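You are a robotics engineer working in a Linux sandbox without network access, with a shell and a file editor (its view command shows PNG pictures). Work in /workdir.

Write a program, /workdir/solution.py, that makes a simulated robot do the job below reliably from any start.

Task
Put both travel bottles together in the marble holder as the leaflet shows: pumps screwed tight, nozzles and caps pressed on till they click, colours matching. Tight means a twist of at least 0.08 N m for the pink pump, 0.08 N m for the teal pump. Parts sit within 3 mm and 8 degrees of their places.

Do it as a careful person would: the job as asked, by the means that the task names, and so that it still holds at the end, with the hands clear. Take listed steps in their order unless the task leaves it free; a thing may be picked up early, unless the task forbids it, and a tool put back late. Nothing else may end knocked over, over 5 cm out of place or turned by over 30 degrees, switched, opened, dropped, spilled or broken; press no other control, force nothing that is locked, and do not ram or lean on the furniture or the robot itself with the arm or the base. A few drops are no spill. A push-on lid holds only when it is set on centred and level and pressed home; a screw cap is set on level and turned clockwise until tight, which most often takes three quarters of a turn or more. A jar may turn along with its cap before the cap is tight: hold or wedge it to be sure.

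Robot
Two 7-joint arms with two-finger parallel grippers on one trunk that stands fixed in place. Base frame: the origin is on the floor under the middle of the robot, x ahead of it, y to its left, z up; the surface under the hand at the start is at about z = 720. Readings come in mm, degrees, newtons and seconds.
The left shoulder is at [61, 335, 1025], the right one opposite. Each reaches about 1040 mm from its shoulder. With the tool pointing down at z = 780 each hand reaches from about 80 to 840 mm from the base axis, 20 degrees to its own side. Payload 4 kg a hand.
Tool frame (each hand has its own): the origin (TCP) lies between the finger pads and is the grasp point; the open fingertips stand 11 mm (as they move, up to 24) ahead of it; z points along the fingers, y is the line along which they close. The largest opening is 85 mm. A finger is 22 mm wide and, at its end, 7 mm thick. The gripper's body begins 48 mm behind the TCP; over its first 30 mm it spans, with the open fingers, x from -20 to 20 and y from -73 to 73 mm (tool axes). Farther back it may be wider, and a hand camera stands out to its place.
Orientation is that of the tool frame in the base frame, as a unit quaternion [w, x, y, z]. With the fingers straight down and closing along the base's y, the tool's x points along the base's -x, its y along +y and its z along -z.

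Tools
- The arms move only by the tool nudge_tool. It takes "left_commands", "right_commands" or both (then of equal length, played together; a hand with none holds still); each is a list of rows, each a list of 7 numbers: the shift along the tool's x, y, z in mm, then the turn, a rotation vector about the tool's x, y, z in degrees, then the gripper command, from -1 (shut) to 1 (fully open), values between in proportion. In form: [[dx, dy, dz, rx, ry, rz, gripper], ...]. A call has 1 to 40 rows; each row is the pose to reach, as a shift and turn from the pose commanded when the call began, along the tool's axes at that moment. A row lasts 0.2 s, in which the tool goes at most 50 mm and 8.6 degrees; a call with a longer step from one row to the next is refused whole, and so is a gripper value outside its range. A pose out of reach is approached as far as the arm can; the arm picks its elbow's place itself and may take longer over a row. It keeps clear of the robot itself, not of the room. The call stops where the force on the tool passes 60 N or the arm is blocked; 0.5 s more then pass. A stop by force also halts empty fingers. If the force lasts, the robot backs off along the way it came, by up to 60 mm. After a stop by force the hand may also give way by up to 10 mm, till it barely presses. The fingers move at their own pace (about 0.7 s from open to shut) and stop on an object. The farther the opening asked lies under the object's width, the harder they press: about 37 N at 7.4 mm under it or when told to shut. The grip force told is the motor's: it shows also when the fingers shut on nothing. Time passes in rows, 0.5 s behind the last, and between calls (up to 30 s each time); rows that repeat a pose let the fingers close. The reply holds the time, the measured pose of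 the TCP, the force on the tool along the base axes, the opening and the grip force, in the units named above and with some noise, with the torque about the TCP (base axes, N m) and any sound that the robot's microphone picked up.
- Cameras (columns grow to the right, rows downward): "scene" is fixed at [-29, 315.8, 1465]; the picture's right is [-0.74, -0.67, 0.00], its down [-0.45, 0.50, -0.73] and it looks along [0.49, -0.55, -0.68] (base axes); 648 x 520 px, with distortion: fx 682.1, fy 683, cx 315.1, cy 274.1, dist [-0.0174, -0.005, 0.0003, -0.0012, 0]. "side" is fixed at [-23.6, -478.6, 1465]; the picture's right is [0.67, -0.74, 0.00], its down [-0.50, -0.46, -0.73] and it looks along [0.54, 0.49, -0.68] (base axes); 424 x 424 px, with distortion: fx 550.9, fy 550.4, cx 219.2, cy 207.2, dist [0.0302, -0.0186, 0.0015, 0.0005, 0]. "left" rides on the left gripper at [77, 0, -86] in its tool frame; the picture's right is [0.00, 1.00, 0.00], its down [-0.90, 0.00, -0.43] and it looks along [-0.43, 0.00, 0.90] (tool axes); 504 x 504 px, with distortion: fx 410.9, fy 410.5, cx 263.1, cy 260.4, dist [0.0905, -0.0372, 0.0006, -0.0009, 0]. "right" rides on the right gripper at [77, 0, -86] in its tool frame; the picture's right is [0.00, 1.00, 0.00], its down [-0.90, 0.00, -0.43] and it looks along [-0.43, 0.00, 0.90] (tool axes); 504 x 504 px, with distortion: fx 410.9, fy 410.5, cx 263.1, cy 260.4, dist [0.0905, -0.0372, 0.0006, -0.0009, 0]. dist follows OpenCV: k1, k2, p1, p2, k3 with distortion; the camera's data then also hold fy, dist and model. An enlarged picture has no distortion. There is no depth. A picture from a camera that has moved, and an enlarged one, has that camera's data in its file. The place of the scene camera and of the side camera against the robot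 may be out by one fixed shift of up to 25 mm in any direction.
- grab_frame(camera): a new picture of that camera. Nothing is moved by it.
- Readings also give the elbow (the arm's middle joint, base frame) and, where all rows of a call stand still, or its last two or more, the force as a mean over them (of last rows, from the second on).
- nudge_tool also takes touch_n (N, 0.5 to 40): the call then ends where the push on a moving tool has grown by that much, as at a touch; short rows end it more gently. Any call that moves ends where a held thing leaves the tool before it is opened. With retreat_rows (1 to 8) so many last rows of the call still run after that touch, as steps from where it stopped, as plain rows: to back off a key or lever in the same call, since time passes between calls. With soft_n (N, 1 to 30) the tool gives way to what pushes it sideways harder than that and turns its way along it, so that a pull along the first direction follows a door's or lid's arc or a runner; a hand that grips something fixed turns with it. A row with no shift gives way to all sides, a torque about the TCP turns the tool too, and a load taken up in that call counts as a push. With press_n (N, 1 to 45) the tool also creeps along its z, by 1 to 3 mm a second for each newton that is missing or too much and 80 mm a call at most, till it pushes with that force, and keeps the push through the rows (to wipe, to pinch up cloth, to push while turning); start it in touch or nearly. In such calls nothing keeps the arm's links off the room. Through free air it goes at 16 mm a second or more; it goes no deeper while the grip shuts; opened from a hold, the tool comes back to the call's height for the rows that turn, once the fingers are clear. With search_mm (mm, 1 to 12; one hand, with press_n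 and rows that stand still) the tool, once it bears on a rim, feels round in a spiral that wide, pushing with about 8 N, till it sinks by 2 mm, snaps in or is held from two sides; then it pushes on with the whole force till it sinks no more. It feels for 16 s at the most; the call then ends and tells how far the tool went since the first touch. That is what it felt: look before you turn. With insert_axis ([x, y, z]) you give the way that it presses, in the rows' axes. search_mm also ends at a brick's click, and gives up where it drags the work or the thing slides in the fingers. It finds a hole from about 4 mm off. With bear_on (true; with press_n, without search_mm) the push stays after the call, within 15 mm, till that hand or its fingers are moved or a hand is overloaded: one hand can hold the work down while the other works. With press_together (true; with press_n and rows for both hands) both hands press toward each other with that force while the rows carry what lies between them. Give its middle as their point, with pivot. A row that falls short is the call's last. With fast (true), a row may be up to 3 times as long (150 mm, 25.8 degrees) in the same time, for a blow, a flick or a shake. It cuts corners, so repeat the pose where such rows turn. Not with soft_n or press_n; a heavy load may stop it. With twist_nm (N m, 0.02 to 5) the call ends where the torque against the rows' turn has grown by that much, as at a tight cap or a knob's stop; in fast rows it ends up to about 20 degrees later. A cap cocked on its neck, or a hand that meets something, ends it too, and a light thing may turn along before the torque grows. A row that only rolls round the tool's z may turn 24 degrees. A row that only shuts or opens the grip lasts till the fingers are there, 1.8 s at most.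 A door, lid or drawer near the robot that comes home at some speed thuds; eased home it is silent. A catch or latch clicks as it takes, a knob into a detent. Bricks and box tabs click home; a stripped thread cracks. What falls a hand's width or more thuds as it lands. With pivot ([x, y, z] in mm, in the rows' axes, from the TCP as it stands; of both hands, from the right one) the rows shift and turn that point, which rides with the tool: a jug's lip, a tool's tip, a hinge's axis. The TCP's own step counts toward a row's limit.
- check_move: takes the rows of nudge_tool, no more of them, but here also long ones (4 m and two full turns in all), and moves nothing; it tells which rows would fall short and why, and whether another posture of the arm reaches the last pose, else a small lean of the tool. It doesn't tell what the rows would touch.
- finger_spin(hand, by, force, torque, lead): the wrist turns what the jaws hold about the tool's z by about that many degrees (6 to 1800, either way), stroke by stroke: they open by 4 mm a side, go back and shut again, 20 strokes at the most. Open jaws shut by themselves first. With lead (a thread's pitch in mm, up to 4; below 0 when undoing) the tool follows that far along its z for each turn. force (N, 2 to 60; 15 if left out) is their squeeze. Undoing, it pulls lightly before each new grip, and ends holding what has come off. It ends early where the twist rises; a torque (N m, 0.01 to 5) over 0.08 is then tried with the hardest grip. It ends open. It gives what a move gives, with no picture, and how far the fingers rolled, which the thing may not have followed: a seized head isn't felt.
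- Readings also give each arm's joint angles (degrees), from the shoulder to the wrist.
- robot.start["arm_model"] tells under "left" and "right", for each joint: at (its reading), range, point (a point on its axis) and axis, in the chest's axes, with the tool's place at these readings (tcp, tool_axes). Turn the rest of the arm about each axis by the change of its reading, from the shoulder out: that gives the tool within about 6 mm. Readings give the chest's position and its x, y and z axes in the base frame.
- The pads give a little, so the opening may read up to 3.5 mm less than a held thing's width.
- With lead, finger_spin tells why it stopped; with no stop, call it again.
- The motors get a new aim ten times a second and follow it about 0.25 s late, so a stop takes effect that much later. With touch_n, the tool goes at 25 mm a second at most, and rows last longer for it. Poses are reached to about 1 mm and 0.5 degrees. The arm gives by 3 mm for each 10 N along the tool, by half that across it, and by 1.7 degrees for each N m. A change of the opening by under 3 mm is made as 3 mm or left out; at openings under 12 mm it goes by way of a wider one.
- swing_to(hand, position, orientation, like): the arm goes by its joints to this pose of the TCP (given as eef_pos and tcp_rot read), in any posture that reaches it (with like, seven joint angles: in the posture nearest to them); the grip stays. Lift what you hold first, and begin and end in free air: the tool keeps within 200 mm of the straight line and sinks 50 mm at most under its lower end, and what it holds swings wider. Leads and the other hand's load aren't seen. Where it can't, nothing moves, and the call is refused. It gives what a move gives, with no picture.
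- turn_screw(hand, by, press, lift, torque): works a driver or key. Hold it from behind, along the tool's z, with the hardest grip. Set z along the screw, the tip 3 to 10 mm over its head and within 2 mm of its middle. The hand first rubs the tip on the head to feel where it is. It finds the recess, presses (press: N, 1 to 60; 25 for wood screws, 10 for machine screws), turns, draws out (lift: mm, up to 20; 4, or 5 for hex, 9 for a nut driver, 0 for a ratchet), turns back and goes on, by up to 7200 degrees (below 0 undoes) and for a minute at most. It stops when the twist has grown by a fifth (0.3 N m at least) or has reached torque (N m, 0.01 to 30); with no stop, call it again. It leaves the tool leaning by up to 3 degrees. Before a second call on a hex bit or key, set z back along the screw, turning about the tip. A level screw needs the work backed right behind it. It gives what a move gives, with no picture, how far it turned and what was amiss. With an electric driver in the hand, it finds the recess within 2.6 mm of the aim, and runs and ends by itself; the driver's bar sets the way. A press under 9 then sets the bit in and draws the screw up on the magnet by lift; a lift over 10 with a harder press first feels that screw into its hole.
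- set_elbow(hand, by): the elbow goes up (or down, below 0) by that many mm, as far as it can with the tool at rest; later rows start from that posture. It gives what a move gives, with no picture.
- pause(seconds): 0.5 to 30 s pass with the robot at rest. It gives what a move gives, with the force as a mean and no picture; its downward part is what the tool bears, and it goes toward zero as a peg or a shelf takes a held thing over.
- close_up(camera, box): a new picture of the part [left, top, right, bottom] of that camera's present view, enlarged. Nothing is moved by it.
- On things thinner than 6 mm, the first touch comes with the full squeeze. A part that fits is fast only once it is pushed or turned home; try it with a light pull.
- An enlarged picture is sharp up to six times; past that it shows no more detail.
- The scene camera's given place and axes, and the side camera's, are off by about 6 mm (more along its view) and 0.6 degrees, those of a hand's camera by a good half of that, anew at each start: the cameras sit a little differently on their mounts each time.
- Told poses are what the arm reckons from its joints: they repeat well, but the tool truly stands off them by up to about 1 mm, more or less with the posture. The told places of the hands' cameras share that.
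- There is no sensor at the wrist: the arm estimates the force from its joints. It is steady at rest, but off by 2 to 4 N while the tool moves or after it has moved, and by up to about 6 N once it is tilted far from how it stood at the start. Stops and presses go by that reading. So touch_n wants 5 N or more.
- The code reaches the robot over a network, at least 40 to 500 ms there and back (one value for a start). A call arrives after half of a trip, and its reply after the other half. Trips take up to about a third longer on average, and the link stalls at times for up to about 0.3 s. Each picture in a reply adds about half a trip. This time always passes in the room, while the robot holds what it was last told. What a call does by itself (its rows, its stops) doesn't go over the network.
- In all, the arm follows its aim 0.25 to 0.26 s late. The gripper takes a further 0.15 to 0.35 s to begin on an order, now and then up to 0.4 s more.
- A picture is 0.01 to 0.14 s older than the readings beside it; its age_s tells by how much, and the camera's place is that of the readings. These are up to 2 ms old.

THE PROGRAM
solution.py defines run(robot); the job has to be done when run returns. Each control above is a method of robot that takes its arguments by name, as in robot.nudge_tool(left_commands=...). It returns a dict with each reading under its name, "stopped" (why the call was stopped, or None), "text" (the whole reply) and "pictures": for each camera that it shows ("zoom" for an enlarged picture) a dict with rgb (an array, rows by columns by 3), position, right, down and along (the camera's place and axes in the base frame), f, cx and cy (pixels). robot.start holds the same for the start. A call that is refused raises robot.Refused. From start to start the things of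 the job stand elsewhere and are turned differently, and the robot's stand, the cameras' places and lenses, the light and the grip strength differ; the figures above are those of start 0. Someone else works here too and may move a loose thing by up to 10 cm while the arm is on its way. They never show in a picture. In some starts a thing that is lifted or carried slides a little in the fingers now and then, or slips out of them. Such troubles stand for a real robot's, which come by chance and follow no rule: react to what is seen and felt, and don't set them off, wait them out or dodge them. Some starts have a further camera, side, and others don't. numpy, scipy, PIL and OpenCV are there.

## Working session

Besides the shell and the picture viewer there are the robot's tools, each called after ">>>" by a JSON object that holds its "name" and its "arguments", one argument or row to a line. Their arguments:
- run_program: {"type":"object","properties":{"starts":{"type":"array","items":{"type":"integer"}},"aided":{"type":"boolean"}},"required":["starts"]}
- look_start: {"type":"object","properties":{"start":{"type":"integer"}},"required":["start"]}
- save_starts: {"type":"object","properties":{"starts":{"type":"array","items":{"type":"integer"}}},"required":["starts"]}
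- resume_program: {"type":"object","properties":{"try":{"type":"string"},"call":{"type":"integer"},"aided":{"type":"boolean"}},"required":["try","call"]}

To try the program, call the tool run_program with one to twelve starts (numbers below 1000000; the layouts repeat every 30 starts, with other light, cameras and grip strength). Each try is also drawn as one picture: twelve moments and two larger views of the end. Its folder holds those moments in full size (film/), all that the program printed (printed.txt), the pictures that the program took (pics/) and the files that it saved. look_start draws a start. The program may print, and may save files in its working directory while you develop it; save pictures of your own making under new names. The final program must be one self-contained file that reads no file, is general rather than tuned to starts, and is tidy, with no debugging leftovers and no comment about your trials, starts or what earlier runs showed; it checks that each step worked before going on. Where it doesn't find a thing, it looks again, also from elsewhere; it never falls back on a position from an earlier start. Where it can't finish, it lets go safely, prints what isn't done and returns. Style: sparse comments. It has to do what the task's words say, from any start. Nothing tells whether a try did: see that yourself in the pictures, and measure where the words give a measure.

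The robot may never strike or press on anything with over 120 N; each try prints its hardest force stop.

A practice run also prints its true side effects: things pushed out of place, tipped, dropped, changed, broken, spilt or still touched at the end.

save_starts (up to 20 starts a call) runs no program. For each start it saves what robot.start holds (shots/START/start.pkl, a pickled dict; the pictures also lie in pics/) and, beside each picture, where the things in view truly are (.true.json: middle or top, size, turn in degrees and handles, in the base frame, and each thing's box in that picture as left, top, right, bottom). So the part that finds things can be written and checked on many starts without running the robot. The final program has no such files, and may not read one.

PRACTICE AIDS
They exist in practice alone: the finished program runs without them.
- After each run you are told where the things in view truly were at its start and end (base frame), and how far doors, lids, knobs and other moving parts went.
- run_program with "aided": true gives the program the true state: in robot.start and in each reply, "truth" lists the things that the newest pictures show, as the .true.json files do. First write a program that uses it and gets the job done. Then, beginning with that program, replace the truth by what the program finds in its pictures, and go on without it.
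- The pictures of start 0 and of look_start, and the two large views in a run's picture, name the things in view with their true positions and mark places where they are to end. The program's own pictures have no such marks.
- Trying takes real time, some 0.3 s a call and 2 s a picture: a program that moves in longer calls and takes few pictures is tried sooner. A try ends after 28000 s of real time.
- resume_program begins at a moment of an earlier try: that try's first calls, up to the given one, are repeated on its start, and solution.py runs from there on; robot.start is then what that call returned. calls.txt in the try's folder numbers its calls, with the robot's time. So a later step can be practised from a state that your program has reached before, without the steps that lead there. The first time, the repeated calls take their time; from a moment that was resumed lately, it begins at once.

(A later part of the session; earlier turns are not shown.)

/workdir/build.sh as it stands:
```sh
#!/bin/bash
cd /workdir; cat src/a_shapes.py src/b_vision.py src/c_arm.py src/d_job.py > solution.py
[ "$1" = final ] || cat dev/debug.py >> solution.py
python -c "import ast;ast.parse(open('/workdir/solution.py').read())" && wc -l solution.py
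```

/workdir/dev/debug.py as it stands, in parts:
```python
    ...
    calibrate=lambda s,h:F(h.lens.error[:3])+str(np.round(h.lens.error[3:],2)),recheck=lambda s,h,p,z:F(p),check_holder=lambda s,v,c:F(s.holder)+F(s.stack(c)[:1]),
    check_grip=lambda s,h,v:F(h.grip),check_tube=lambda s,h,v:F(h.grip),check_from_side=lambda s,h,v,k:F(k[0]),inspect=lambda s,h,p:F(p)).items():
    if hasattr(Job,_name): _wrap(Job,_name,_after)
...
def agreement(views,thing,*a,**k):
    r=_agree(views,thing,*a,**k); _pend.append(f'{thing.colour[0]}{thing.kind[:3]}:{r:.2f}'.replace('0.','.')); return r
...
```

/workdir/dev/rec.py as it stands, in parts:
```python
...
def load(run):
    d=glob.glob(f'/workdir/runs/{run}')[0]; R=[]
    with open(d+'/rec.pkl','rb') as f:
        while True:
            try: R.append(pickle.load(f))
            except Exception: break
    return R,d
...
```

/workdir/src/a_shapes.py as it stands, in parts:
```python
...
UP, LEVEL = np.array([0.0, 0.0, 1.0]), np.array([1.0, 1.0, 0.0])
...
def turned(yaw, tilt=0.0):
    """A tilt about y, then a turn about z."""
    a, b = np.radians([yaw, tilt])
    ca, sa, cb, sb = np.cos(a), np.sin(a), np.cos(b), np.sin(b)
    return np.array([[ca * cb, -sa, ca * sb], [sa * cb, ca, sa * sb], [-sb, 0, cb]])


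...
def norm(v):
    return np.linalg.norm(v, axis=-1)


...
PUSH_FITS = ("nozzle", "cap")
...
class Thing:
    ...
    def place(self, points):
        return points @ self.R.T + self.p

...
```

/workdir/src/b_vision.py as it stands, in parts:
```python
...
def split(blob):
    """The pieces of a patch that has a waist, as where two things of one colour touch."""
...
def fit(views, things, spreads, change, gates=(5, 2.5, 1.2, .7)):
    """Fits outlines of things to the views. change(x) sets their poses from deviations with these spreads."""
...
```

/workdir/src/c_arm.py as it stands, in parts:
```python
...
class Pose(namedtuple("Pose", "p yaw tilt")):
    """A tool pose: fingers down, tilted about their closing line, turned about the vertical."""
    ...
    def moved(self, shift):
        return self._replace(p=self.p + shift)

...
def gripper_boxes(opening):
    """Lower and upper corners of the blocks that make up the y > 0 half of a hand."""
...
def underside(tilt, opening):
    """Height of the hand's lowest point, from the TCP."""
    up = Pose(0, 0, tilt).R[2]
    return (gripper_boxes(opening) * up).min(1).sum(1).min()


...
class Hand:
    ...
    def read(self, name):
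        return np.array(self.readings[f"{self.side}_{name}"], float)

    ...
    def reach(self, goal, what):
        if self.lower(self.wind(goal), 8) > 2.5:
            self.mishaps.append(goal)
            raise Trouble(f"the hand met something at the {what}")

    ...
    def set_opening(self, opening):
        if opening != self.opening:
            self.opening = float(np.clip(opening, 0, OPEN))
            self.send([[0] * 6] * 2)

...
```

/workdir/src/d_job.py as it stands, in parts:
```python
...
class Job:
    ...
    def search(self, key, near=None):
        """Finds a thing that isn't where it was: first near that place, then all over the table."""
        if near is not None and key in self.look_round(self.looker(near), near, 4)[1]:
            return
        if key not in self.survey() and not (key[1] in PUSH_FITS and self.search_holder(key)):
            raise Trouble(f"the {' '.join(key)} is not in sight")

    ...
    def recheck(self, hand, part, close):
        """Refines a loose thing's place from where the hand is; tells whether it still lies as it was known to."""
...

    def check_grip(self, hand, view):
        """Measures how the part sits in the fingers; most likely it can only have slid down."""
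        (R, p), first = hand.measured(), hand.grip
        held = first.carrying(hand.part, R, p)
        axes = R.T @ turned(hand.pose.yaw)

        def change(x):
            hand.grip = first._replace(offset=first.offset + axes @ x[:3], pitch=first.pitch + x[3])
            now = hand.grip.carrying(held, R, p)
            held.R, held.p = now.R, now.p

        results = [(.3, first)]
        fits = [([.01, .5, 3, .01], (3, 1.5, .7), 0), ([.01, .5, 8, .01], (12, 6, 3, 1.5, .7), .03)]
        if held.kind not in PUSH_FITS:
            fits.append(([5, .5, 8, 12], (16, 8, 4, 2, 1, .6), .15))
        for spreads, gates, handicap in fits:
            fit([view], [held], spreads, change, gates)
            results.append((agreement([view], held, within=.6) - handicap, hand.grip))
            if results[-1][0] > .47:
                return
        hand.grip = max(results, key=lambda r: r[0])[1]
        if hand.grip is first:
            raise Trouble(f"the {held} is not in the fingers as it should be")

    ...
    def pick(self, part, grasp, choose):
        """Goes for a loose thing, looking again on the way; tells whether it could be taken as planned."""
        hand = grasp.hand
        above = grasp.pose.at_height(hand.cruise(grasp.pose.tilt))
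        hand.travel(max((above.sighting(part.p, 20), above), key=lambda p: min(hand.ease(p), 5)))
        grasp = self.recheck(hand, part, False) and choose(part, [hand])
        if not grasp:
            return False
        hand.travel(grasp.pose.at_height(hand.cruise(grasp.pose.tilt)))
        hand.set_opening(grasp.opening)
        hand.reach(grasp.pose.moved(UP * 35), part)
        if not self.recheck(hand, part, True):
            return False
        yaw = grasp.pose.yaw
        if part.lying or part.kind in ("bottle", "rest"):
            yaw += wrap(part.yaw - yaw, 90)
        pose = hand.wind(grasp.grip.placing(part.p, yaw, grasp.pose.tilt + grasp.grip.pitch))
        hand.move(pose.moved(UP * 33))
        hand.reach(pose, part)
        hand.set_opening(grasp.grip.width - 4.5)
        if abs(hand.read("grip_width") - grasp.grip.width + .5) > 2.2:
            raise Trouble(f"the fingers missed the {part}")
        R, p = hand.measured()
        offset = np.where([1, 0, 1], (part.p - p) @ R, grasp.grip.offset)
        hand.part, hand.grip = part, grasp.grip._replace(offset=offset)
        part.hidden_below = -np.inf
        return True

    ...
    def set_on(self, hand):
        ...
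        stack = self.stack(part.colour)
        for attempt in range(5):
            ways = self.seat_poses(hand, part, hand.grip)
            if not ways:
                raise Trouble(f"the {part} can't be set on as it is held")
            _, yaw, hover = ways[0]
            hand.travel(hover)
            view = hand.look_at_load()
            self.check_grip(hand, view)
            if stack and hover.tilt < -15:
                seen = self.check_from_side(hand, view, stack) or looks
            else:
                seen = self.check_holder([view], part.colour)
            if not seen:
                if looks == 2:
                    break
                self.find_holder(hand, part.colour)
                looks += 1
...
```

View /workdir/dev/a.png

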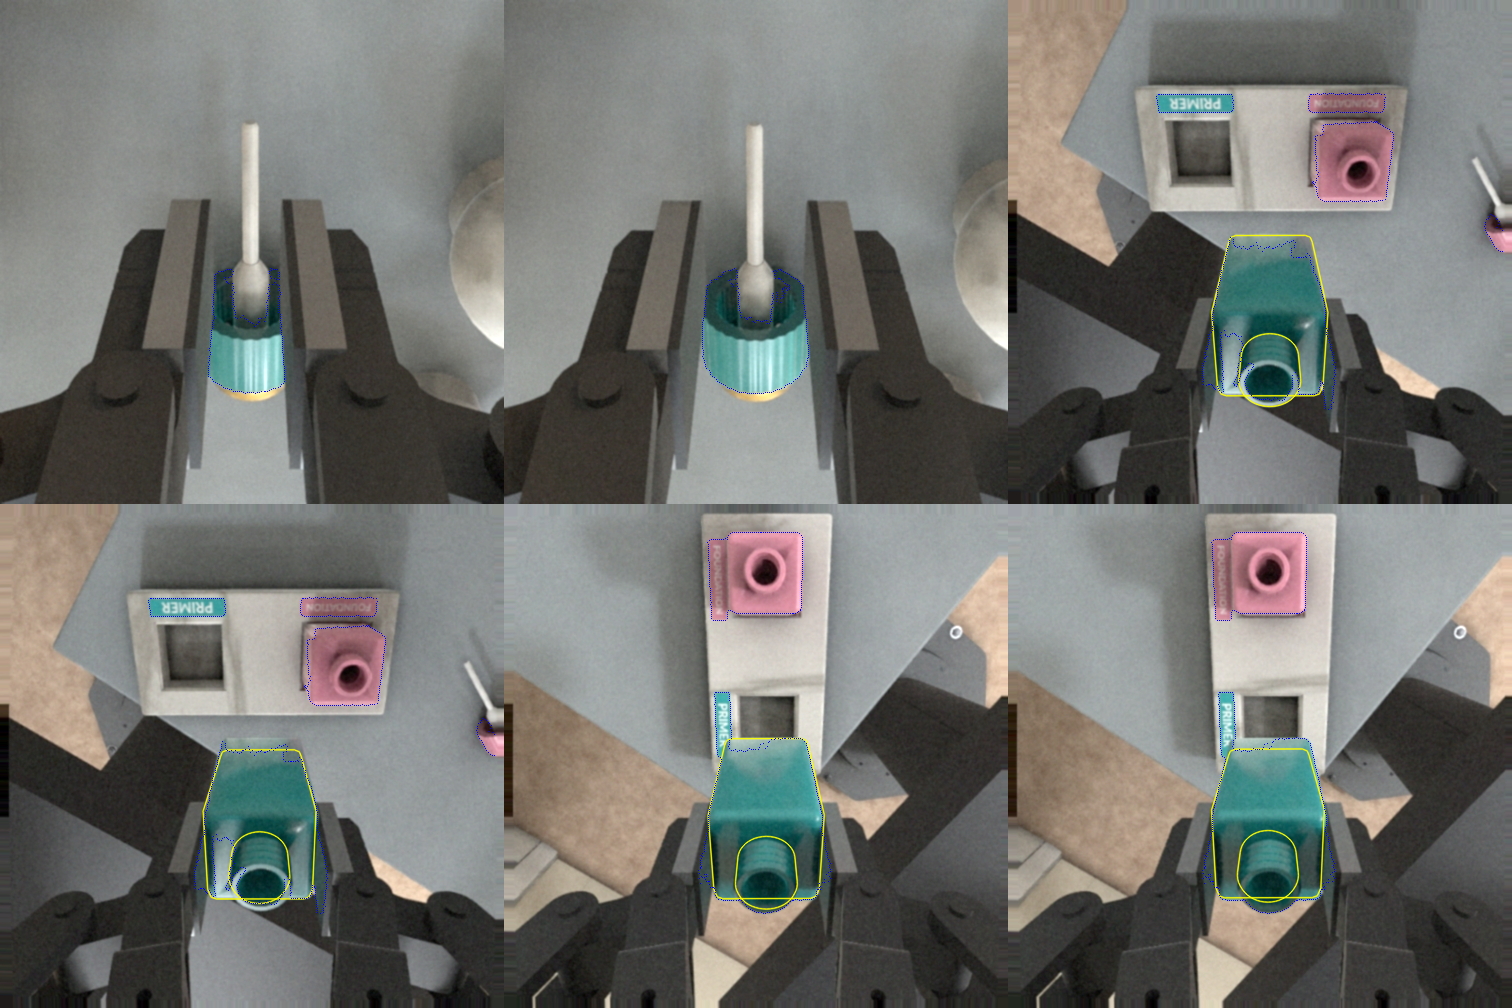

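```bash
cd /workdir && python - <<'EOF'
import glob,re
n=0
for f in sorted(glob.glob('runs/0[23]*/log.txt')):
    L=open(f).read().split('\n'); last=None
    for i,l in enumerate(L):
        m=re.search(r'-> True (Grip\(.*?\],-?[\d.]+\))',l)
        if m: last=m[1]
        if 'check_grip' in l:
            r=L[i+1]; a=re.findall(r'(\w+):(\d*\.\d+)',r); n+=1
            if len(a)>=3 or '!!' in r:
                outs=[]
                for k in L[i+2:i+150]:
                    if 'check_grip' in k or k.startswith('mount') or 'confirm' in k: break
                    if re.match(r'   -> (True|False) $',k): outs.append(k.split()[1][0])
                print(f[5:-8],last,r.strip()[:110],''.join(outs))
print(n)
EOF
```

```text
021_start4 Grip([-1.9, -0.0, 17.2],35.0) ->  Grip([0.1, 0.6, 18.1],51.1) | agree tpum:.46 tpum:.46 tpum:.54 
027_start21 Grip([0.0, 0.0, 19.0],0.0) ->  Grip([5.1, 0.1, 12.9],-12.3) | agree tcap:.44 tcap:.44 tcap:.68 FFFFFFF
027_start23 Grip([-0.4, -0.0, 18.9],0.0) ->  Grip([6.5, -0.1, 8.3],-7.4) | agree pcap:.42 pcap:.42 pcap:.65 FFFFFFF
027_start28 Grip([-1.9, -0.0, 17.1],45.0) ->  Grip([-0.8, 0.4, 16.2],51.0) | agree tpum:.46 tpum:.46 tpum:.72 T
035_start89 Grip([0.1, 0.0, 33.0],0.0) ->  Grip([-3.2, -0.7, 35.1],-6.3) | agree tbot:.41 tbot:.41 tbot:.77 FFFFFFFT
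880
```

```bash
cd /workdir && python - <<'EOF'
import sys; sys.path.insert(0,'/workdir/dev'); from ed import *
sub('d_job.py',[('''    def check_grip(self, hand, view):
        """Measures how the part sits in the fingers; most likely it can only have slid down."""
''','''    def check_grip(self, hand, view, doubtful):
        """Measures how the part sits in the fingers; unless there is doubt, it can only have slid down."""
'''),
('''        results = [(.3, first)]
        fits = [([.01, .5, 3, .01], (3, 1.5, .7), 0), ([.01, .5, 8, .01], (12, 6, 3, 1.5, .7), .03)]
        if held.kind not in PUSH_FITS:
            fits.append(([5, .5, 8, 12], (16, 8, 4, 2, 1, .6), .15))
        for spreads, gates, handicap in fits:
            fit([view], [held], spreads, change, gates)
            results.append((agreement([view], held, within=.6) - handicap, hand.grip))
            if results[-1][0] > .47:
                return
        hand.grip = max(results, key=lambda r: r[0])[1]
''','''        best = .3, first
        fits = [(1, [.01, .5, 3, .01], (3, 1.5, .7), 0), (.47, [.01, .5, 8, .01], (12, 6, 3, 1.5, .7), .03)]
        if held.kind not in PUSH_FITS:
            fits.append((.47 if doubtful else .33, [5, .5, 8, 12], (16, 8, 4, 2, 1, .6), .15))
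        for enough, spreads, gates, handicap in fits:
            if best[0] < enough:
                fit([view], [held], spreads, change, gates)
                best = max(best, (agreement([view], held, within=.6) - handicap, hand.grip), key=lambda r: r[0])
        hand.grip = best[1]
'''),
("self.check_grip(hand, view)\n","self.check_grip(hand, view, attempt > looks)\n"),
('''        hand.set_opening(grasp.opening)
        hand.reach(grasp.pose.moved(UP * 35), part)
        if not self.recheck(hand, part, True):
            return False
''','''        hand.set_opening(max(grasp.opening, 22))
        hand.reach(grasp.pose.moved(UP * 35), part)
        if not self.recheck(hand, part, True):
            return False
        hand.set_opening(grasp.opening)
''')])
s=open('/workdir/dev/debug.py').read().replace("check_grip=lambda s,h,v:","check_grip=lambda s,h,v,d:"); open('/workdir/dev/debug.py','w').write(s)
EOF
cat > /tmp/t.py <<'EOF'
exec(open('/workdir/dev/rec.py').read().split("if __name__")[0])
pose=Pose(np.array([543.1,-64.9,751.2]),-90,45)
T={'cap':Thing('pink','cap',np.eye(3),[516,-117,733.2]),'rest':Thing('wood','rest',np.eye(3),[518,-190,749]),'holder':Thing('m','holder',turned(95),[459,-5,747.2]),'tnoz':Thing('teal','nozzle',np.eye(3),[590,-15,727.5]),'pb':Thing('pink','bottle',turned(95),[463,-44,757]),'pump':Thing('teal','pump',turned(-90,90),[543.3,-55,733.4])}
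for k,t in T.items():
    q=(t.place(t.shape.skin)-pose.p)@pose.R; q[:,1]=abs(q[:,1])
    print(k,[round(norm(np.maximum(np.maximum(lo-q,q-hi),0)).min()) for lo,hi in gripper_boxes(41)])
print(underside(45,41)+751.2)
R,d=load('035_start68'); print(R[356][2]['text'][:900])
EOF
python /tmp/t.py; grep -h "met something" runs/03[0-5]*/log.txt | sort | uniq -c
```

```text
cap [31, 23, 17, 11, 17, 24, 35, 31, 76, 97]
rest [94, 85, 77, 35, 40, 40, 40, 13, 83, 37]
holder [16, 8, 6, 16, 27, 38, 53, 67, 79, 136]
tnoz [26, 42, 51, 61, 73, 84, 99, 113, 114, 181]
pb [34, 26, 17, 11, 18, 25, 39, 48, 61, 118]
pump [7, 12, 19, 22, 34, 45, 60, 74, 81, 142]
727.5409774901607
      8   !! the hand met something at the teal pumpTraceback (most recent call last):
  File "/tmp/t.py", line 8, in <module>
    R,d=load('035_start68'); print(R[356][2]['text'][:900])
                                   ~~~~~~~~~^^^^^^^^
KeyError: 'text'
```

```bash
cd /workdir && grep -B1 "met something" runs/03[0-5]*/log.txt | cut -c1-170; grep -A3 "^ pick <teal pump \[54" runs/035_start68/log.txt | head; grep -n "pink pump\|pink,pump" runs/035_start68/log.txt | head -5 | cut -c1-150; python dev/rec.py 035_start68 350 354
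```

```text
runs/031_start39/log.txt-  . #199  l {'touch_n': 8} 461.4 [287.2, -192.9, 854.6] F [0.3, -2.1, -1.2] Mz 0.25 w 40.8 J [73, 60, -23, 59, 48, 90, -137] {'left hand out of r
runs/031_start39/log.txt:  !! the hand met something at the teal pump
--
runs/031_start39/log.txt-  . #206  l {'touch_n': 8} 469.3 [287.8, -192.9, 854.2] F [0.1, -1.3, -0.6] Mz 0.29 w 40.8 J [73, 59, -22, 60, 48, 89, -136] {'left hand out of r
runs/031_start39/log.txt:  !! the hand met something at the teal pump
--
runs/031_start39/log.txt-  . #213  l {'touch_n': 8} 477.2 [287.9, -192.4, 853.8] F [1.0, -1.4, -0.9] Mz 0.24 w 40.8 J [73, 60, -22, 60, 47, 89, -136] {'left hand out of r
runs/031_start39/log.txt:  !! the hand met something at the teal pump
--
runs/031_start39/log.txt-  . #220  l {'touch_n': 8} 485.3 [287.2, -193.0, 853.2] F [0.7, -1.5, 0.0] Mz 0.1 w 40.8 J [73, 60, -23, 60, 48, 89, -137] {'left hand out of rea
runs/031_start39/log.txt:  !! the hand met something at the teal pump
--
runs/031_start39/log.txt-  . #227  l {'touch_n': 8} 493.2 [287.8, -193.0, 854.1] F [1.1, -2.1, -1.7] Mz 0.24 w 40.8 J [73, 60, -23, 60, 48, 89, -136] {'left hand out of r
runs/031_start39/log.txt:  !! the hand met something at the teal pump
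--
runs/031_start39/log.txt-  . #234  l {'touch_n': 8} 501.5 [287.0, -192.6, 853.1] F [1.4, -1.7, -1.0] Mz 0.27 w 40.8 J [73, 60, -22, 59, 47, 89, -137] {'left hand out of r
runs/031_start39/log.txt:  !! the hand met something at the teal pump
--
runs/031_start39/log.txt-  . #241  l {'touch_n': 8} 509.6 [287.5, -193.2, 854.4] F [0.2, -1.7, -0.6] Mz 0.0 w 40.8 J [73, 59, -22, 60, 47, 89, -136] {'left hand out of re
runs/031_start39/log.txt:  !! the hand met something at the teal pump
--
runs/035_start68/log.txt-  . #356  r {'touch_n': 8} 782.2 [543.1, -64.9, 751.2] F [1.2, 3.2, 0.4] Mz 0.23 w 40.8 J [-9, 60, -23, 98, -51, 33, 133] {'stopped': 'stopped in
runs/035_start68/log.txt:  !! the hand met something at the teal pump
 pick <teal pump [545.4, -54.5, 733.4] y-90 l90.0> G(95,right,P([545.4, -65.7, 746.8],-90,45),41) 
  . #348  r  766.4 [545.9, -163.9, 866.3] F [2.1, 2.5, 1.9] Mz 0.35 w 13.9 J [-39, 61, -59, 96, 5, 41, 86] 
  . #349 set_elbow r {'by': 150} 769.0 [545.8, -163.9, 866.2] F [1.8, 2.3, 1.1] Mz 0.28 w 13.9 J [-18, 46, -18, 97, -43, 52, 125] {'right hand out of reach, approached as far as the arm can': 'row 1'}
  recheck right <teal pump [545.4, -54.5, 733.4] y-90 l90.0> False
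--
 pick <teal pump [543.3, -55.0, 733.4] y-90 l90.0> G(84,right,P([543.3, -64.4, 748.0],-90,35),41) 
  . #359  r  787.0 [543.2, -135.6, 867.8] F [0.1, 0.0, -0.1] Mz 0.1 w 48.7 J [-6, 40, -12, 97, -38, 48, 113] 
  recheck right <teal pump [543.3, -55.0, 733.4] y-90 l90.0> False
   . #360 pic
51:  -> [[wood,rest],[pink,nozzle],[pink,cap],[teal,cap],[pink,pump],[teal,nozzle],[pink,bottle],[teal,pump],[teal,bottle],[marble,holder]] 
52: -> [[wood,rest],[pink,nozzle],[pink,cap],[teal,cap],[pink,pump],[teal,nozzle],[pink,bottle],[teal,pump],[teal,bottle],[marble,holder]] <marble hol
68:  -> [[teal,nozzle],[pink,pump],[wood,rest],[pink,bottle],[teal,cap],[pink,cap]] 
179:mount [pink,pump]
180: pick <pink pump [582.2, -80.7, 733.4] y-84 l90.0> G(87,right,P([583.2, -90.0, 748.0],-84,35),41) 
```

View /workdir/dev/a.png

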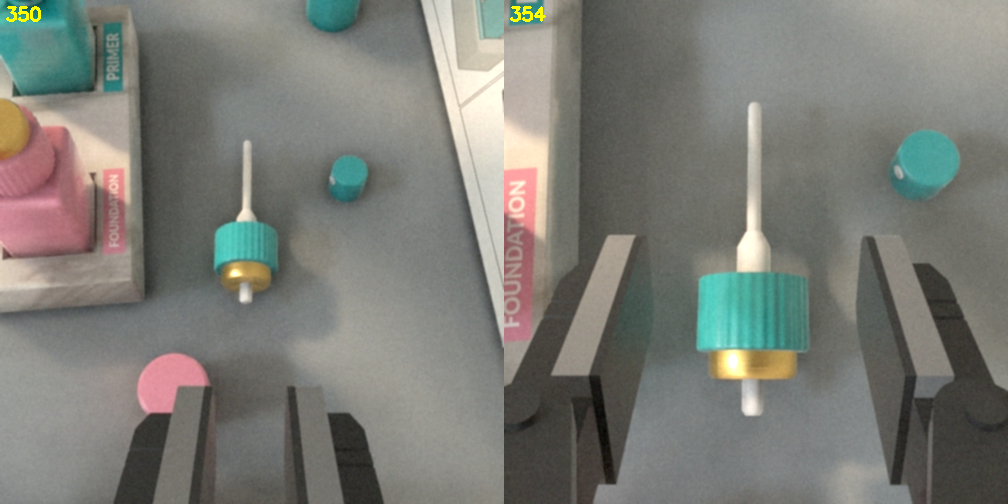

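```bash
cd /workdir && ./build.sh && awk 'length>120' src/*.py | head
```

```text
1789 solution.py
```

>>> {"name": "run_program", "arguments": {
  "starts": [98,100,102,103,104,105,106,107,91,92,95,96]
}}

```text
start 98: the program ran to its end; ended at 766 s after 345 calls; force stops 0; side effects: none; picture: runs/036_start98/film.png
truly, at the start (base frame, mm): marble bottle holder middle [459.0, -5.0, 734.0], turned 95.0 degrees; pink travel bottle middle [586.0, -125.0, 755.0], turned -98.0 degrees; teal travel bottle middle [486.0, 113.0, 755.0], turned -130.0 degrees; pink pump middle [580.0, -65.0, 734.0], turned -84.0 degrees; pink nozzle middle [361.0, 35.0, 727.0], turned 55.0 degrees; pink bottle cap middle [516.0, -118.0, 733.0], turned 154.0 degrees; teal pump middle [484.0, -285.0, 734.0], turned -168.0 degrees; teal nozzle middle [590.0, -16.0, 727.0], turned -69.0 degrees; teal bottle cap middle [588.0, 91.0, 733.0], turned 63.0 degrees; pump rest middle [518.0, -190.0, 749.0], turned -90.0 degrees; opal globe middle [506.0, -347.0, 741.0], turned 180.0 degrees; opal globe middle [433.0, -347.0, 741.0], turned 180.0 degrees; opal globe middle [579.0, -347.0, 741.0], turned 180.0 degrees; led module middle [348.0, -400.0, 735.0], turned 180.0 degrees; leaflet middle [746.0, -71.0, 853.0], turned -85.0 degrees; led module middle [348.0, -447.0, 735.0], turned 180.0 degrees
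truly, at the end (base frame, mm): marble bottle holder middle [456.0, -4.0, 734.0], turned 91.0 degrees; pink travel bottle middle [457.0, -44.0, 762.0], turned -89.0 degrees; teal travel bottle middle [455.0, 35.0, 762.0], turned -89.0 degrees; pink pump middle [457.0, -44.0, 777.0], turned -59.0 degrees; pink nozzle middle [457.0, -44.0, 816.0], turned 50.0 degrees; pink bottle cap middle [457.0, -44.0, 816.0], turned 147.0 degrees; teal pump middle [455.0, 35.0, 777.0], turned 119.0 degrees; teal nozzle middle [455.0, 36.0, 816.0], turned -66.0 degrees; teal bottle cap middle [455.0, 35.0, 816.0], turned 64.0 degrees; led module middle [348.0, -541.0, 735.0], turned 180.0 degrees; led module middle [348.0, -588.0, 735.0], turned 180.0 degrees; led module middle [348.0, -494.0, 735.0], turned 180.0 degrees; led module middle [348.0, -447.0, 735.0], turned 180.0 degrees; led module middle [348.0, -400.0, 735.0], turned 180.0 degrees; vanity mirror middle [508.0, -515.0, 738.0], turned -90.0 degrees; opal globe middle [433.0, -347.0, 741.0], turned 180.0 degrees
Both bottles are put together.

start 100: the program ran to its end; ended at 778 s after 329 calls; force stops 0; side effects: none; picture: runs/036_start100/film.png
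truly, at the start (base frame, mm): marble bottle holder middle [489.0, -59.0, 734.0], turned -94.0 degrees; pink travel bottle middle [359.0, 23.0, 755.0], turned -136.0 degrees; teal travel bottle middle [323.0, -37.0, 755.0], turned -5.0 degrees; pink pump middle [374.0, -222.0, 734.0], turned 54.0 degrees; pink nozzle middle [301.0, 142.0, 727.0], turned 18.0 degrees; pink bottle cap middle [319.0, 96.0, 733.0], turned 142.0 degrees; teal pump middle [576.0, -45.0, 734.0], turned 56.0 degrees; teal nozzle middle [578.0, -91.0, 727.0], turned -9.0 degrees; teal bottle cap middle [420.0, 78.0, 733.0], turned 120.0 degrees; pump rest middle [518.0, -190.0, 749.0], turned -90.0 degrees; opal globe middle [506.0, -347.0, 741.0], turned -180.0 degrees; opal globe middle [433.0, -347.0, 741.0], turned -180.0 degrees; opal globe middle [579.0, -347.0, 741.0], turned -180.0 degrees; led module middle [348.0, -400.0, 735.0], turned -180.0 degrees; led module middle [348.0, -447.0, 735.0], turned -180.0 degrees; leaflet middle [750.0, -62.0, 853.0], turned -92.0 degrees
truly, at the end (base frame, mm): marble bottle holder middle [490.0, -59.0, 734.0], turned -94.0 degrees; pink travel bottle middle [493.0, -19.0, 762.0], turned -94.0 degrees; teal travel bottle middle [487.0, -99.0, 762.0], turned -5.0 degrees; pink pump middle [493.0, -19.0, 777.0], turned -110.0 degrees; pink nozzle middle [493.0, -19.0, 816.0], turned 25.0 degrees; pink bottle cap middle [493.0, -19.0, 816.0], turned 147.0 degrees; teal pump middle [487.0, -99.0, 777.0], turned -110.0 degrees; teal nozzle middle [487.0, -99.0, 817.0], turned -13.0 degrees; teal bottle cap middle [487.0, -99.0, 816.0], turned 119.0 degrees; led module middle [348.0, -541.0, 735.0], turned -180.0 degrees; led module middle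 [348.0, -588.0, 735.0], turned -180.0 degrees; led module middle [348.0, -494.0, 735.0], turned -180.0 degrees; led module middle [348.0, -447.0, 735.0], turned -180.0 degrees; led module middle [348.0, -400.0, 735.0], turned -180.0 degrees; vanity mirror middle [508.0, -515.0, 738.0], turned -90.0 degrees; opal globe middle [433.0, -347.0, 741.0], turned -180.0 degrees
Both bottles are put together.

start 102: the program ran to its end; ended at 843 s after 372 calls; force stops 0; side effects: none; picture: runs/036_start102/film.png
truly, at the start (base frame, mm): marble bottle holder middle [518.0, -32.0, 734.0], turned -84.0 degrees; pink travel bottle middle [418.0, 21.0, 755.0], turned 139.0 degrees; teal travel bottle middle [403.0, -90.0, 755.0], turned 122.0 degrees; pink pump middle [598.0, -82.0, 734.0], turned -177.0 degrees; pink nozzle middle [475.0, 120.0, 727.0], turned 174.0 degrees; pink bottle cap middle [421.0, -227.0, 733.0], turned 113.0 degrees; teal pump middle [625.0, 31.0, 734.0], turned -100.0 degrees; teal nozzle middle [531.0, 85.0, 727.0], turned 36.0 degrees; teal bottle cap middle [426.0, 79.0, 733.0], turned 91.0 degrees; pump rest middle [518.0, -190.0, 749.0], turned -90.0 degrees; opal globe middle [506.0, -347.0, 741.0], turned -180.0 degrees; opal globe middle [433.0, -347.0, 741.0], turned -180.0 degrees; opal globe middle [579.0, -347.0, 741.0], turned -180.0 degrees; led module middle [348.0, -400.0, 735.0], turned -180.0 degrees; led module middle [348.0, -447.0, 735.0], turned -180.0 degrees; vanity mirror middle [508.0, -515.0, 738.0], turned -90.0 degrees
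truly, at the end (base frame, mm): marble bottle holder middle [517.0, -32.0, 734.0], turned -84.0 degrees; pink travel bottle middle [513.0, 8.0, 763.0], turned 96.0 degrees; teal travel bottle middle [522.0, -71.0, 762.0], turned 96.0 degrees; pink pump middle [513.0, 8.0, 777.0], turned 98.0 degrees; pink nozzle middle [513.0, 8.0, 816.0], turned 180.0 degrees; pink bottle cap middle [513.0, 8.0, 816.0], turned 124.0 degrees; teal pump middle [522.0, -71.0, 777.0], turned -55.0 degrees; teal nozzle middle [522.0, -71.0, 816.0], turned 24.0 degrees; teal bottle cap middle [522.0, -71.0, 816.0], turned 95.0 degrees; led module middle [348.0, -541.0, 735.0], turned -180.0 degrees; led module middle [348.0, -588.0, 735.0], turned -180.0 degrees; led module middle [348.0, -494.0, 735.0], turned -180.0 degrees; led module middle [348.0, -447.0, 735.0], turned -180.0 degrees; led module middle [348.0, -400.0, 735.0], turned -180.0 degrees; vanity mirror middle [508.0, -515.0, 738.0], turned -90.0 degrees; opal globe middle [433.0, -347.0, 741.0], turned -180.0 degrees
Both bottles are put together.

start 103: the program ran to its end; ended at 1062 s after 443 calls; force stops 0; side effects: none; picture: runs/036_start103/film.png
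truly, at the start (base frame, mm): marble bottle holder middle [489.0, -65.0, 734.0], turned 109.0 degrees; pink travel bottle middle [374.0, -60.0, 755.0], turned 41.0 degrees; teal travel bottle middle [587.0, -25.0, 755.0], turned -49.0 degrees; pink pump middle [581.0, -146.0, 734.0], turned 85.0 degrees; pink nozzle middle [492.0, -310.0, 727.0], turned 44.0 degrees; pink bottle cap middle [307.0, -200.0, 733.0], turned 22.0 degrees; teal pump middle [627.0, -227.0, 734.0], turned -108.0 degrees; teal nozzle middle [282.0, -33.0, 727.0], turned -160.0 degrees; teal bottle cap middle [445.0, -176.0, 733.0], turned -82.0 degrees; pump rest middle [518.0, -240.0, 749.0], turned -90.0 degrees; opal globe middle [433.0, -397.0, 741.0], turned 180.0 degrees; opal globe middle [506.0, -397.0, 741.0], turned 180.0 degrees; opal globe middle [579.0, -397.0, 741.0], turned 180.0 degrees; led module middle [348.0, -450.0, 735.0], turned 180.0 degrees; led module middle [348.0, -497.0, 735.0], turned 180.0 degrees; led module middle [348.0, -544.0, 735.0], turned 180.0 degrees
truly, at the end (base frame, mm): marble bottle holder middle [488.0, -65.0, 734.0], turned 109.0 degrees; pink travel bottle middle [502.0, -103.0, 762.0], turned 19.0 degrees; teal travel bottle middle [476.0, -27.0, 762.0], turned -72.0 degrees; pink pump middle [502.0, -103.0, 777.0], turned 118.0 degrees; pink bottle cap middle [502.0, -103.0, 816.0], turned 28.0 degrees; teal pump middle [476.0, -27.0, 777.0], turned -109.0 degrees; teal nozzle middle [476.0, -27.0, 816.0], turned -148.0 degrees; teal bottle cap middle [476.0, -27.0, 816.0], turned -77.0 degrees; led module middle [348.0, -544.0, 735.0], turned 180.0 degrees; led module middle [348.0, -591.0, 735.0], turned 180.0 degrees; led module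 middle [348.0, -497.0, 735.0], turned 180.0 degrees; led module middle [348.0, -638.0, 735.0], turned 180.0 degrees; led module middle [348.0, -450.0, 735.0], turned 180.0 degrees; opal globe middle [433.0, -397.0, 741.0], turned 180.0 degrees; vanity mirror middle [508.0, -565.0, 738.0], turned -90.0 degrees; opal globe middle [506.0, -397.0, 741.0], turned 180.0 degrees
Both bottles are put together.

start 104: the program ran to its end; ended at 920 s after 354 calls; force stops 0; side effects: none; picture: runs/036_start104/film.png
truly, at the start (base frame, mm): marble bottle holder middle [434.0, 53.0, 734.0], turned 109.0 degrees; pink travel bottle middle [528.0, 114.0, 755.0], turned 22.0 degrees; teal travel bottle middle [315.0, 3.0, 755.0], turned -66.0 degrees; pink pump middle [632.0, -64.0, 734.0], turned -78.0 degrees; pink nozzle middle [575.0, 54.0, 727.0], turned 46.0 degrees; pink bottle cap middle [612.0, 2.0, 733.0], turned -26.0 degrees; teal pump middle [601.0, 148.0, 734.0], turned -148.0 degrees; teal nozzle middle [350.0, -145.0, 727.0], turned 38.0 degrees; teal bottle cap middle [444.0, -84.0, 733.0], turned 88.0 degrees; pump rest middle [518.0, -140.0, 749.0], turned -90.0 degrees; opal globe middle [506.0, -297.0, 741.0], turned 180.0 degrees; opal globe middle [433.0, -297.0, 741.0], turned 180.0 degrees; opal globe middle [579.0, -297.0, 741.0], turned 180.0 degrees; vanity mirror middle [508.0, -465.0, 738.0], turned -90.0 degrees; leaflet middle [779.0, -1.0, 853.0], turned -89.0 degrees; leaflet middle [767.0, -465.0, 853.0], turned -90.0 degrees
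truly, at the end (base frame, mm): marble bottle holder middle [434.0, 53.0, 734.0], turned 109.0 degrees; pink travel bottle middle [447.0, 15.0, 763.0], turned 18.0 degrees; teal travel bottle middle [421.0, 91.0, 762.0], turned -71.0 degrees; pink pump middle [447.0, 15.0, 777.0], turned -57.0 degrees; pink bottle cap middle [447.0, 15.0, 816.0], turned -25.0 degrees; teal pump middle [421.0, 91.0, 777.0], turned -117.0 degrees; teal nozzle middle [421.0, 91.0, 816.0], turned 38.0 degrees; teal bottle cap middle [421.0, 91.0, 816.0], turned 91.0 degrees; led module middle [348.0, -538.0, 735.0], turned 180.0 degrees; led module middle [348.0, -491.0, 735.0], turned 180.0 degrees; led module middle [348.0, -444.0, 735.0], turned 180.0 degrees; led module middle [348.0, -397.0, 735.0], turned 180.0 degrees; led module middle [348.0, -350.0, 735.0], turned 180.0 degrees; vanity mirror middle [508.0, -465.0, 738.0], turned -90.0 degrees; opal globe middle [433.0, -297.0, 741.0], turned 180.0 degrees
Both bottles are put together.

start 105: the program ran to its end; ended at 894 s after 398 calls; force stops 0; side effects: none; picture: runs/036_start105/film.png
truly, at the start (base frame, mm): marble bottle holder middle [515.0, -34.0, 734.0], turned -92.0 degrees; pink travel bottle middle [615.0, 50.0, 755.0], turned 88.0 degrees; teal travel bottle middle [292.0, 45.0, 755.0], turned 69.0 degrees; pink pump middle [441.0, -58.0, 734.0], turned 95.0 degrees; pink nozzle middle [627.0, -116.0, 727.0], turned 62.0 degrees; pink bottle cap middle [406.0, 96.0, 733.0], turned -106.0 degrees; teal pump middle [472.0, -140.0, 734.0], turned 59.0 degrees; teal nozzle middle [385.0, -29.0, 727.0], turned -106.0 degrees; teal bottle cap middle [617.0, 107.0, 733.0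], turned 67.0 degrees; opal globe middle [506.0, -297.0, 741.0], turned -180.0 degrees; opal globe middle [579.0, -297.0, 741.0], turned -180.0 degrees; pump rest middle [529.0, -169.0, 749.0], turned -92.0 degrees; opal globe middle [433.0, -297.0, 741.0], turned -180.0 degrees; vanity mirror middle [508.0, -465.0, 738.0], turned -90.0 degrees; led module middle [348.0, -350.0, 735.0], turned -180.0 degrees; led module middle [348.0, -397.0, 735.0], turned -180.0 degrees
truly, at the end (base frame, mm): marble bottle holder middle [515.0, -33.0, 734.0], turned -93.0 degrees; pink travel bottle middle [518.0, 7.0, 762.0], turned 87.0 degrees; teal travel bottle middle [513.0, -74.0, 762.0], turned 87.0 degrees; pink pump middle [518.0, 7.0, 777.0], turned 87.0 degrees; pink nozzle middle [518.0, 7.0, 816.0], turned 61.0 degrees; pink bottle cap middle [518.0, 7.0, 816.0], turned -108.0 degrees; teal pump middle [513.0, -74.0, 777.0], turned -118.0 degrees; teal nozzle middle [513.0, -74.0, 816.0], turned -102.0 degrees; teal bottle cap middle [513.0, -74.0, 816.0], turned -135.0 degrees; led module middle [348.0, -538.0, 735.0], turned -180.0 degrees; led module middle [348.0, -491.0, 735.0], turned -180.0 degrees; led module middle [348.0, -444.0, 735.0], turned -180.0 degrees; led module middle [348.0, -397.0, 735.0], turned -180.0 degrees; led module middle [348.0, -350.0, 735.0], turned -180.0 degrees; vanity mirror middle [508.0, -465.0, 738.0], turned -90.0 degrees; opal globe middle [433.0, -297.0, 741.0], turned -180.0 degrees
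Both bottles are put together.

start 106: the program ran to its end; ended at 816 s after 341 calls; force stops 0; side effects: none; picture: runs/036_start106/film.png
truly, at the start (base frame, mm): marble bottle holder middle [401.0, 135.0, 734.0], turned -166.0 degrees; pink travel bottle middle [530.0, 259.0, 755.0], turned -10.0 degrees; teal travel bottle middle [497.0, -102.0, 755.0], turned 164.0 degrees; pink pump middle [574.0, 166.0, 734.0], turned 172.0 degrees; pink nozzle middle [397.0, -54.0, 727.0], turned -134.0 degrees; pink bottle cap middle [335.0, 239.0, 733.0], turned 61.0 degrees; teal pump middle [516.0, 56.0, 734.0], turned -101.0 degrees; teal nozzle middle [595.0, 16.0, 727.0], turned 59.0 degrees; teal bottle cap middle [363.0, -135.0, 733.0], turned -173.0 degrees; opal globe middle [506.0, -197.0, 741.0], turned 180.0 degrees; opal globe middle [433.0, -197.0, 741.0], turned 180.0 degrees; opal globe middle [579.0, -197.0, 741.0], turned 180.0 degrees; vanity mirror middle [508.0, -365.0, 738.0], turned -90.0 degrees; led module middle [348.0, -250.0, 735.0], turned 180.0 degrees; led module middle [348.0, -297.0, 735.0], turned 180.0 degrees; pump rest middle [518.0, -40.0, 749.0], turned -90.0 degrees
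truly, at the end (base frame, mm): marble bottle holder middle [400.0, 137.0, 734.0], turned -171.0 degrees; pink travel bottle middle [440.0, 144.0, 762.0], turned 9.0 degrees; teal travel bottle middle [360.0, 131.0, 762.0], turned -171.0 degrees; pink pump middle [440.0, 144.0, 777.0], turned 109.0 degrees; pink nozzle middle [440.0, 144.0, 816.0], turned -134.0 degrees; pink bottle cap middle [440.0, 144.0, 816.0], turned 54.0 degrees; teal pump middle [360.0, 131.0, 777.0], turned 39.0 degrees; teal nozzle middle [360.0, 131.0, 817.0], turned 60.0 degrees; teal bottle cap middle [360.0, 131.0, 816.0], turned -165.0 degrees; led module middle [348.0, -438.0, 735.0], turned 180.0 degrees; led module middle [348.0, -391.0, 735.0], turned 180.0 degrees; led module middle [348.0, -344.0, 735.0], turned 180.0 degrees; led module middle [348.0, -297.0, 735.0], turned 180.0 degrees; vanity mirror middle [508.0, -365.0, 738.0], turned -90.0 degrees
Both bottles are put together.

start 107: the program ran to its end; ended at 844 s after 370 calls; force stops 0; side effects: none; picture: runs/036_start107/film.png
truly, at the start (base frame, mm): marble bottle holder middle [497.0, -2.0, 734.0], turned -83.0 degrees; pink travel bottle middle [391.0, 61.0, 755.0], turned -162.0 degrees; teal travel bottle middle [387.0, -73.0, 755.0], turned -104.0 degrees; pink pump middle [415.0, 174.0, 734.0], turned -35.0 degrees; pink nozzle middle [605.0, -6.0, 727.0], turned -106.0 degrees; pink bottle cap middle [580.0, 91.0, 733.0], turned -81.0 degrees; teal pump middle [650.0, 79.0, 734.0], turned 102.0 degrees; teal nozzle middle [599.0, -50.0, 727.0], turned 116.0 degrees; teal bottle cap middle [309.0, -47.0, 733.0], turned 37.0 degrees; opal globe middle [579.0, -297.0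, 741.0], turned -180.0 degrees; opal globe middle [506.0, -297.0, 741.0], turned -180.0 degrees; opal globe middle [433.0, -297.0, 741.0], turned -180.0 degrees; pump rest middle [518.0, -140.0, 749.0], turned -90.0 degrees; vanity mirror middle [508.0, -465.0, 738.0], turned -90.0 degrees; led module middle [348.0, -350.0, 735.0], turned -180.0 degrees; led module middle [348.0, -397.0, 735.0], turned -180.0 degrees
truly, at the end (base frame, mm): marble bottle holder middle [495.0, -1.0, 734.0], turned -89.0 degrees; pink travel bottle middle [494.0, 39.0, 763.0], turned 180.0 degrees; teal travel bottle middle [496.0, -41.0, 762.0], turned -89.0 degrees; pink pump middle [494.0, 39.0, 777.0], turned -35.0 degrees; pink nozzle middle [494.0, 39.0, 816.0], turned -97.0 degrees; pink bottle cap middle [494.0, 39.0, 816.0], turned -76.0 degrees; teal pump middle [496.0, -41.0, 777.0], turned 40.0 degrees; teal nozzle middle [496.0, -41.0, 816.0], turned 107.0 degrees; teal bottle cap middle [496.0, -41.0, 816.0], turned 40.0 degrees; led module middle [348.0, -538.0, 735.0], turned -180.0 degrees; led module middle [348.0, -491.0, 735.0], turned -180.0 degrees; led module middle [348.0, -444.0, 735.0], turned -180.0 degrees; led module middle [348.0, -397.0, 735.0], turned -180.0 degrees; led module middle [348.0, -350.0, 735.0], turned -180.0 degrees; vanity mirror middle [508.0, -465.0, 738.0], turned -90.0 degrees; opal globe middle [433.0, -297.0, 741.0], turned -180.0 degrees
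Both bottles are put together.

start 91: the program ran to its end; ended at 867 s after 363 calls; force stops 0; side effects: none; picture: runs/036_start91/film.png
truly, at the start (base frame, mm): marble bottle holder middle [602.0, 163.0, 734.0], turned -82.0 degrees; pink travel bottle middle [400.0, 103.0, 755.0], turned -130.0 degrees; teal travel bottle middle [687.0, 278.0, 755.0], turned 37.0 degrees; pink pump middle [471.0, 44.0, 734.0], turned -177.0 degrees; pink nozzle middle [453.0, -147.0, 727.0], turned -30.0 degrees; pink bottle cap middle [704.0, 105.0, 733.0], turned -134.0 degrees; teal pump middle [458.0, 98.0, 733.0], turned 67.0 degrees; teal nozzle middle [451.0, 217.0, 727.0], turned 154.0 degrees; teal bottle cap middle [684.0, 168.0, 733.0], turned 29.0 degrees; opal globe middle [533.0, -197.0, 741.0], turned 180.0 degrees; pump rest middle [618.0, -40.0, 749.0], turned -90.0 degrees; led module middle [448.0, -250.0, 735.0], turned 180.0 degrees; opal globe middle [606.0, -197.0, 741.0], turned 180.0 degrees; led module middle [448.0, -297.0, 735.0], turned 180.0 degrees; opal globe middle [679.0, -197.0, 741.0], turned 180.0 degrees; led module middle [448.0, -344.0, 735.0], turned 180.0 degrees
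truly, at the end (base frame, mm): marble bottle holder middle [602.0, 163.0, 734.0], turned -81.0 degrees; pink travel bottle middle [597.0, 202.0, 763.0], turned -81.0 degrees; teal travel bottle middle [609.0, 123.0, 762.0], turned 8.0 degrees; pink pump middle [597.0, 202.0, 777.0], turned -96.0 degrees; pink nozzle middle [597.0, 202.0, 816.0], turned -34.0 degrees; pink bottle cap middle [597.0, 202.0, 816.0], turned -142.0 degrees; teal pump middle [609.0, 123.0, 777.0], turned 41.0 degrees; teal nozzle middle [609.0, 123.0, 816.0], turned 148.0 degrees; teal bottle cap middle [609.0, 123.0, 816.0], turned 30.0 degrees; led module middle [448.0, -438.0, 735.0], turned 180.0 degrees; led module middle [448.0, -391.0, 735.0], turned 180.0 degrees; led module middle [448.0, -344.0, 735.0], turned 180.0 degrees
Both bottles are put together.

start 92: the program ran to its end; ended at 763 s after 319 calls; force stops 0; side effects: none; picture: runs/036_start92/film.png
truly, at the start (base frame, mm): marble bottle holder middle [365.0, -253.0, 734.0], turned 35.0 degrees; pink travel bottle middle [327.0, 20.0, 755.0], turned 59.0 degrees; teal travel bottle middle [537.0, -133.0, 755.0], turned 110.0 degrees; pink pump middle [608.0, 81.0, 734.0], turned 128.0 degrees; pink nozzle middle [626.0, -127.0, 727.0], turned -60.0 degrees; pink bottle cap middle [408.0, 3.0, 733.0], turned 116.0 degrees; teal pump middle [483.0, 32.0, 734.0], turned 169.0 degrees; teal nozzle middle [500.0, -187.0, 727.0], turned -171.0 degrees; teal bottle cap middle [611.0, -60.0, 733.0], turned 107.0 degrees; opal globe middle [506.0, -397.0, 741.0], turned -180.0 degrees; opal globe middle [433.0, -397.0, 741.0], turned -180.0 degrees; opal globe middle [579.0, -397.0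, 741.0], turned -180.0 degrees; led module middle [348.0, -450.0, 735.0], turned -180.0 degrees; led module middle [348.0, -497.0, 735.0], turned -180.0 degrees; pump rest middle [518.0, -240.0, 749.0], turned -90.0 degrees; vanity mirror middle [508.0, -565.0, 738.0], turned -90.0 degrees
truly, at the end (base frame, mm): marble bottle holder middle [365.0, -253.0, 734.0], turned 34.0 degrees; pink travel bottle middle [332.0, -276.0, 762.0], turned 33.0 degrees; teal travel bottle middle [398.0, -231.0, 762.0], turned 124.0 degrees; pink pump middle [332.0, -276.0, 777.0], turned 94.0 degrees; pink nozzle middle [332.0, -276.0, 816.0], turned -65.0 degrees; pink bottle cap middle [332.0, -276.0, 816.0], turned 121.0 degrees; teal pump middle [398.0, -231.0, 777.0], turned -56.0 degrees; teal nozzle middle [398.0, -231.0, 816.0], turned -162.0 degrees; teal bottle cap middle [398.0, -231.0, 816.0], turned 113.0 degrees; led module middle [348.0, -544.0, 735.0], turned -180.0 degrees; led module middle [348.0, -591.0, 735.0], turned -180.0 degrees; led module middle [348.0, -497.0, 735.0], turned -180.0 degrees; led module middle [348.0, -638.0, 735.0], turned -180.0 degrees; led module middle [348.0, -450.0, 735.0], turned -180.0 degrees; opal globe middle [433.0, -397.0, 741.0], turned -180.0 degrees; vanity mirror middle [508.0, -565.0, 738.0], turned -90.0 degrees
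Both bottles are put together.

start 95: the program ran to its end; ended at 968 s after 386 calls; force stops 0; side effects: none; picture: runs/036_start95/film.png
truly, at the start (base frame, mm): marble bottle holder middle [287.0, -56.0, 734.0], turned 164.0 degrees; pink travel bottle middle [407.0, -146.0, 755.0], turned 60.0 degrees; teal travel bottle middle [504.0, 8.0, 755.0], turned -175.0 degrees; pink pump middle [475.0, 112.0, 734.0], turned 161.0 degrees; pink nozzle middle [611.0, -30.0, 727.0], turned -124.0 degrees; pink bottle cap middle [455.0, -217.0, 733.0], turned 36.0 degrees; teal pump middle [524.0, -156.0, 734.0], turned 12.0 degrees; teal nozzle middle [404.0, 54.0, 727.0], turned -120.0 degrees; teal bottle cap middle [418.0, -24.0, 733.0], turned 51.0 degrees; opal globe middle [529.0, -347.0, 741.0], turned 180.0 degrees; opal globe middle [456.0, -347.0, 741.0], turned 180.0 degrees; leaflet middle [716.0, -515.0, 853.0], turned -90.0 degrees; opal globe middle [383.0, -347.0, 741.0], turned 180.0 degrees; pump rest middle [521.0, -113.0, 749.0], turned -89.0 degrees; leaflet middle [745.0, -59.0, 853.0], turned -93.0 degrees; vanity mirror middle [458.0, -515.0, 738.0], turned -90.0 degrees
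truly, at the end (base frame, mm): marble bottle holder middle [287.0, -55.0, 734.0], turned 163.0 degrees; pink travel bottle middle [325.0, -67.0, 762.0], turned 72.0 degrees; teal travel bottle middle [249.0, -43.0, 762.0], turned 162.0 degrees; pink pump middle [325.0, -67.0, 777.0], turned 133.0 degrees; pink nozzle middle [325.0, -67.0, 816.0], turned -130.0 degrees; pink bottle cap middle [325.0, -67.0, 816.0], turned 38.0 degrees; teal pump middle [249.0, -43.0, 777.0], turned 162.0 degrees; teal nozzle middle [249.0, -43.0, 817.0], turned -120.0 degrees; teal bottle cap middle [249.0, -43.0, 816.0], turned 53.0 degrees; led module middle [298.0, -541.0, 735.0], turned 180.0 degrees; led module middle [298.0, -588.0, 735.0], turned 180.0 degrees; led module middle [298.0, -494.0, 735.0], turned 180.0 degrees; led module middle [298.0, -447.0, 735.0], turned 180.0 degrees; led module middle [298.0, -400.0, 735.0], turned 180.0 degrees; vanity mirror middle [458.0, -515.0, 738.0], turned -90.0 degrees; opal globe middle [383.0, -347.0, 741.0], turned 180.0 degrees
Both bottles are put together.

start 96: the program ran to its end; ended at 1140 s after 442 calls; force stops 0; side effects: none; picture: runs/036_start96/film.png
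truly, at the start (base frame, mm): marble bottle holder middle [580.0, 25.0, 734.0], turned -61.0 degrees; pink travel bottle middle [434.0, -60.0, 755.0], turned -151.0 degrees; teal travel bottle middle [524.0, -209.0, 755.0], turned -25.0 degrees; pink pump middle [494.0, 134.0, 734.0], turned 4.0 degrees; pink nozzle middle [675.0, 20.0, 727.0], turned -77.0 degrees; pink bottle cap middle [448.0, -209.0, 733.0], turned 117.0 degrees; teal pump middle [722.0, -134.0, 734.0], turned -44.0 degrees; teal nozzle middle [714.0, -215.0, 727.0], turned -31.0 degrees; teal bottle cap middle [584.0, 174.0, 733.0], turned -11.0 degrees; opal globe middle [533.0, -297.0, 741.0], turned 180.0 degrees; led module middle [448.0, -350.0, 735.0], turned 180.0 degrees; opal globe middle [606.0, -297.0, 741.0], turned 180.0 degrees; led module middle [448.0, -397.0, 735.0], turned 180.0 degrees; pump rest middle [618.0, -140.0, 749.0], turned -90.0 degrees; led module middle [448.0, -444.0, 735.0], turned 180.0 degrees; opal globe middle [679.0, -297.0, 741.0], turned 180.0 degrees
truly, at the end (base frame, mm): marble bottle holder middle [581.0, 28.0, 734.0], turned -67.0 degrees; pink travel bottle middle [566.0, 64.0, 762.0], turned -157.0 degrees; teal travel bottle middle [597.0, -8.0, 763.0], turned -67.0 degrees; pink pump middle [566.0, 64.0, 777.0], turned 80.0 degrees; pink nozzle middle [566.0, 64.0, 816.0], turned -84.0 degrees; pink bottle cap middle [566.0, 64.0, 816.0], turned 111.0 degrees; teal pump middle [597.0, -8.0, 777.0], turned 107.0 degrees; teal nozzle middle [597.0, -8.0, 816.0], turned -36.0 degrees; teal bottle cap middle [597.0, -8.0, 816.0], turned -10.0 degrees; led module middle [448.0, -538.0, 735.0], turned 180.0 degrees; led module middle [448.0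, -491.0, 735.0], turned 180.0 degrees; led module middle [448.0, -444.0, 735.0], turned 180.0 degrees; led module middle [448.0, -397.0, 735.0], turned 180.0 degrees; led module middle [448.0, -350.0, 735.0], turned 180.0 degrees
Both bottles are put together.
```

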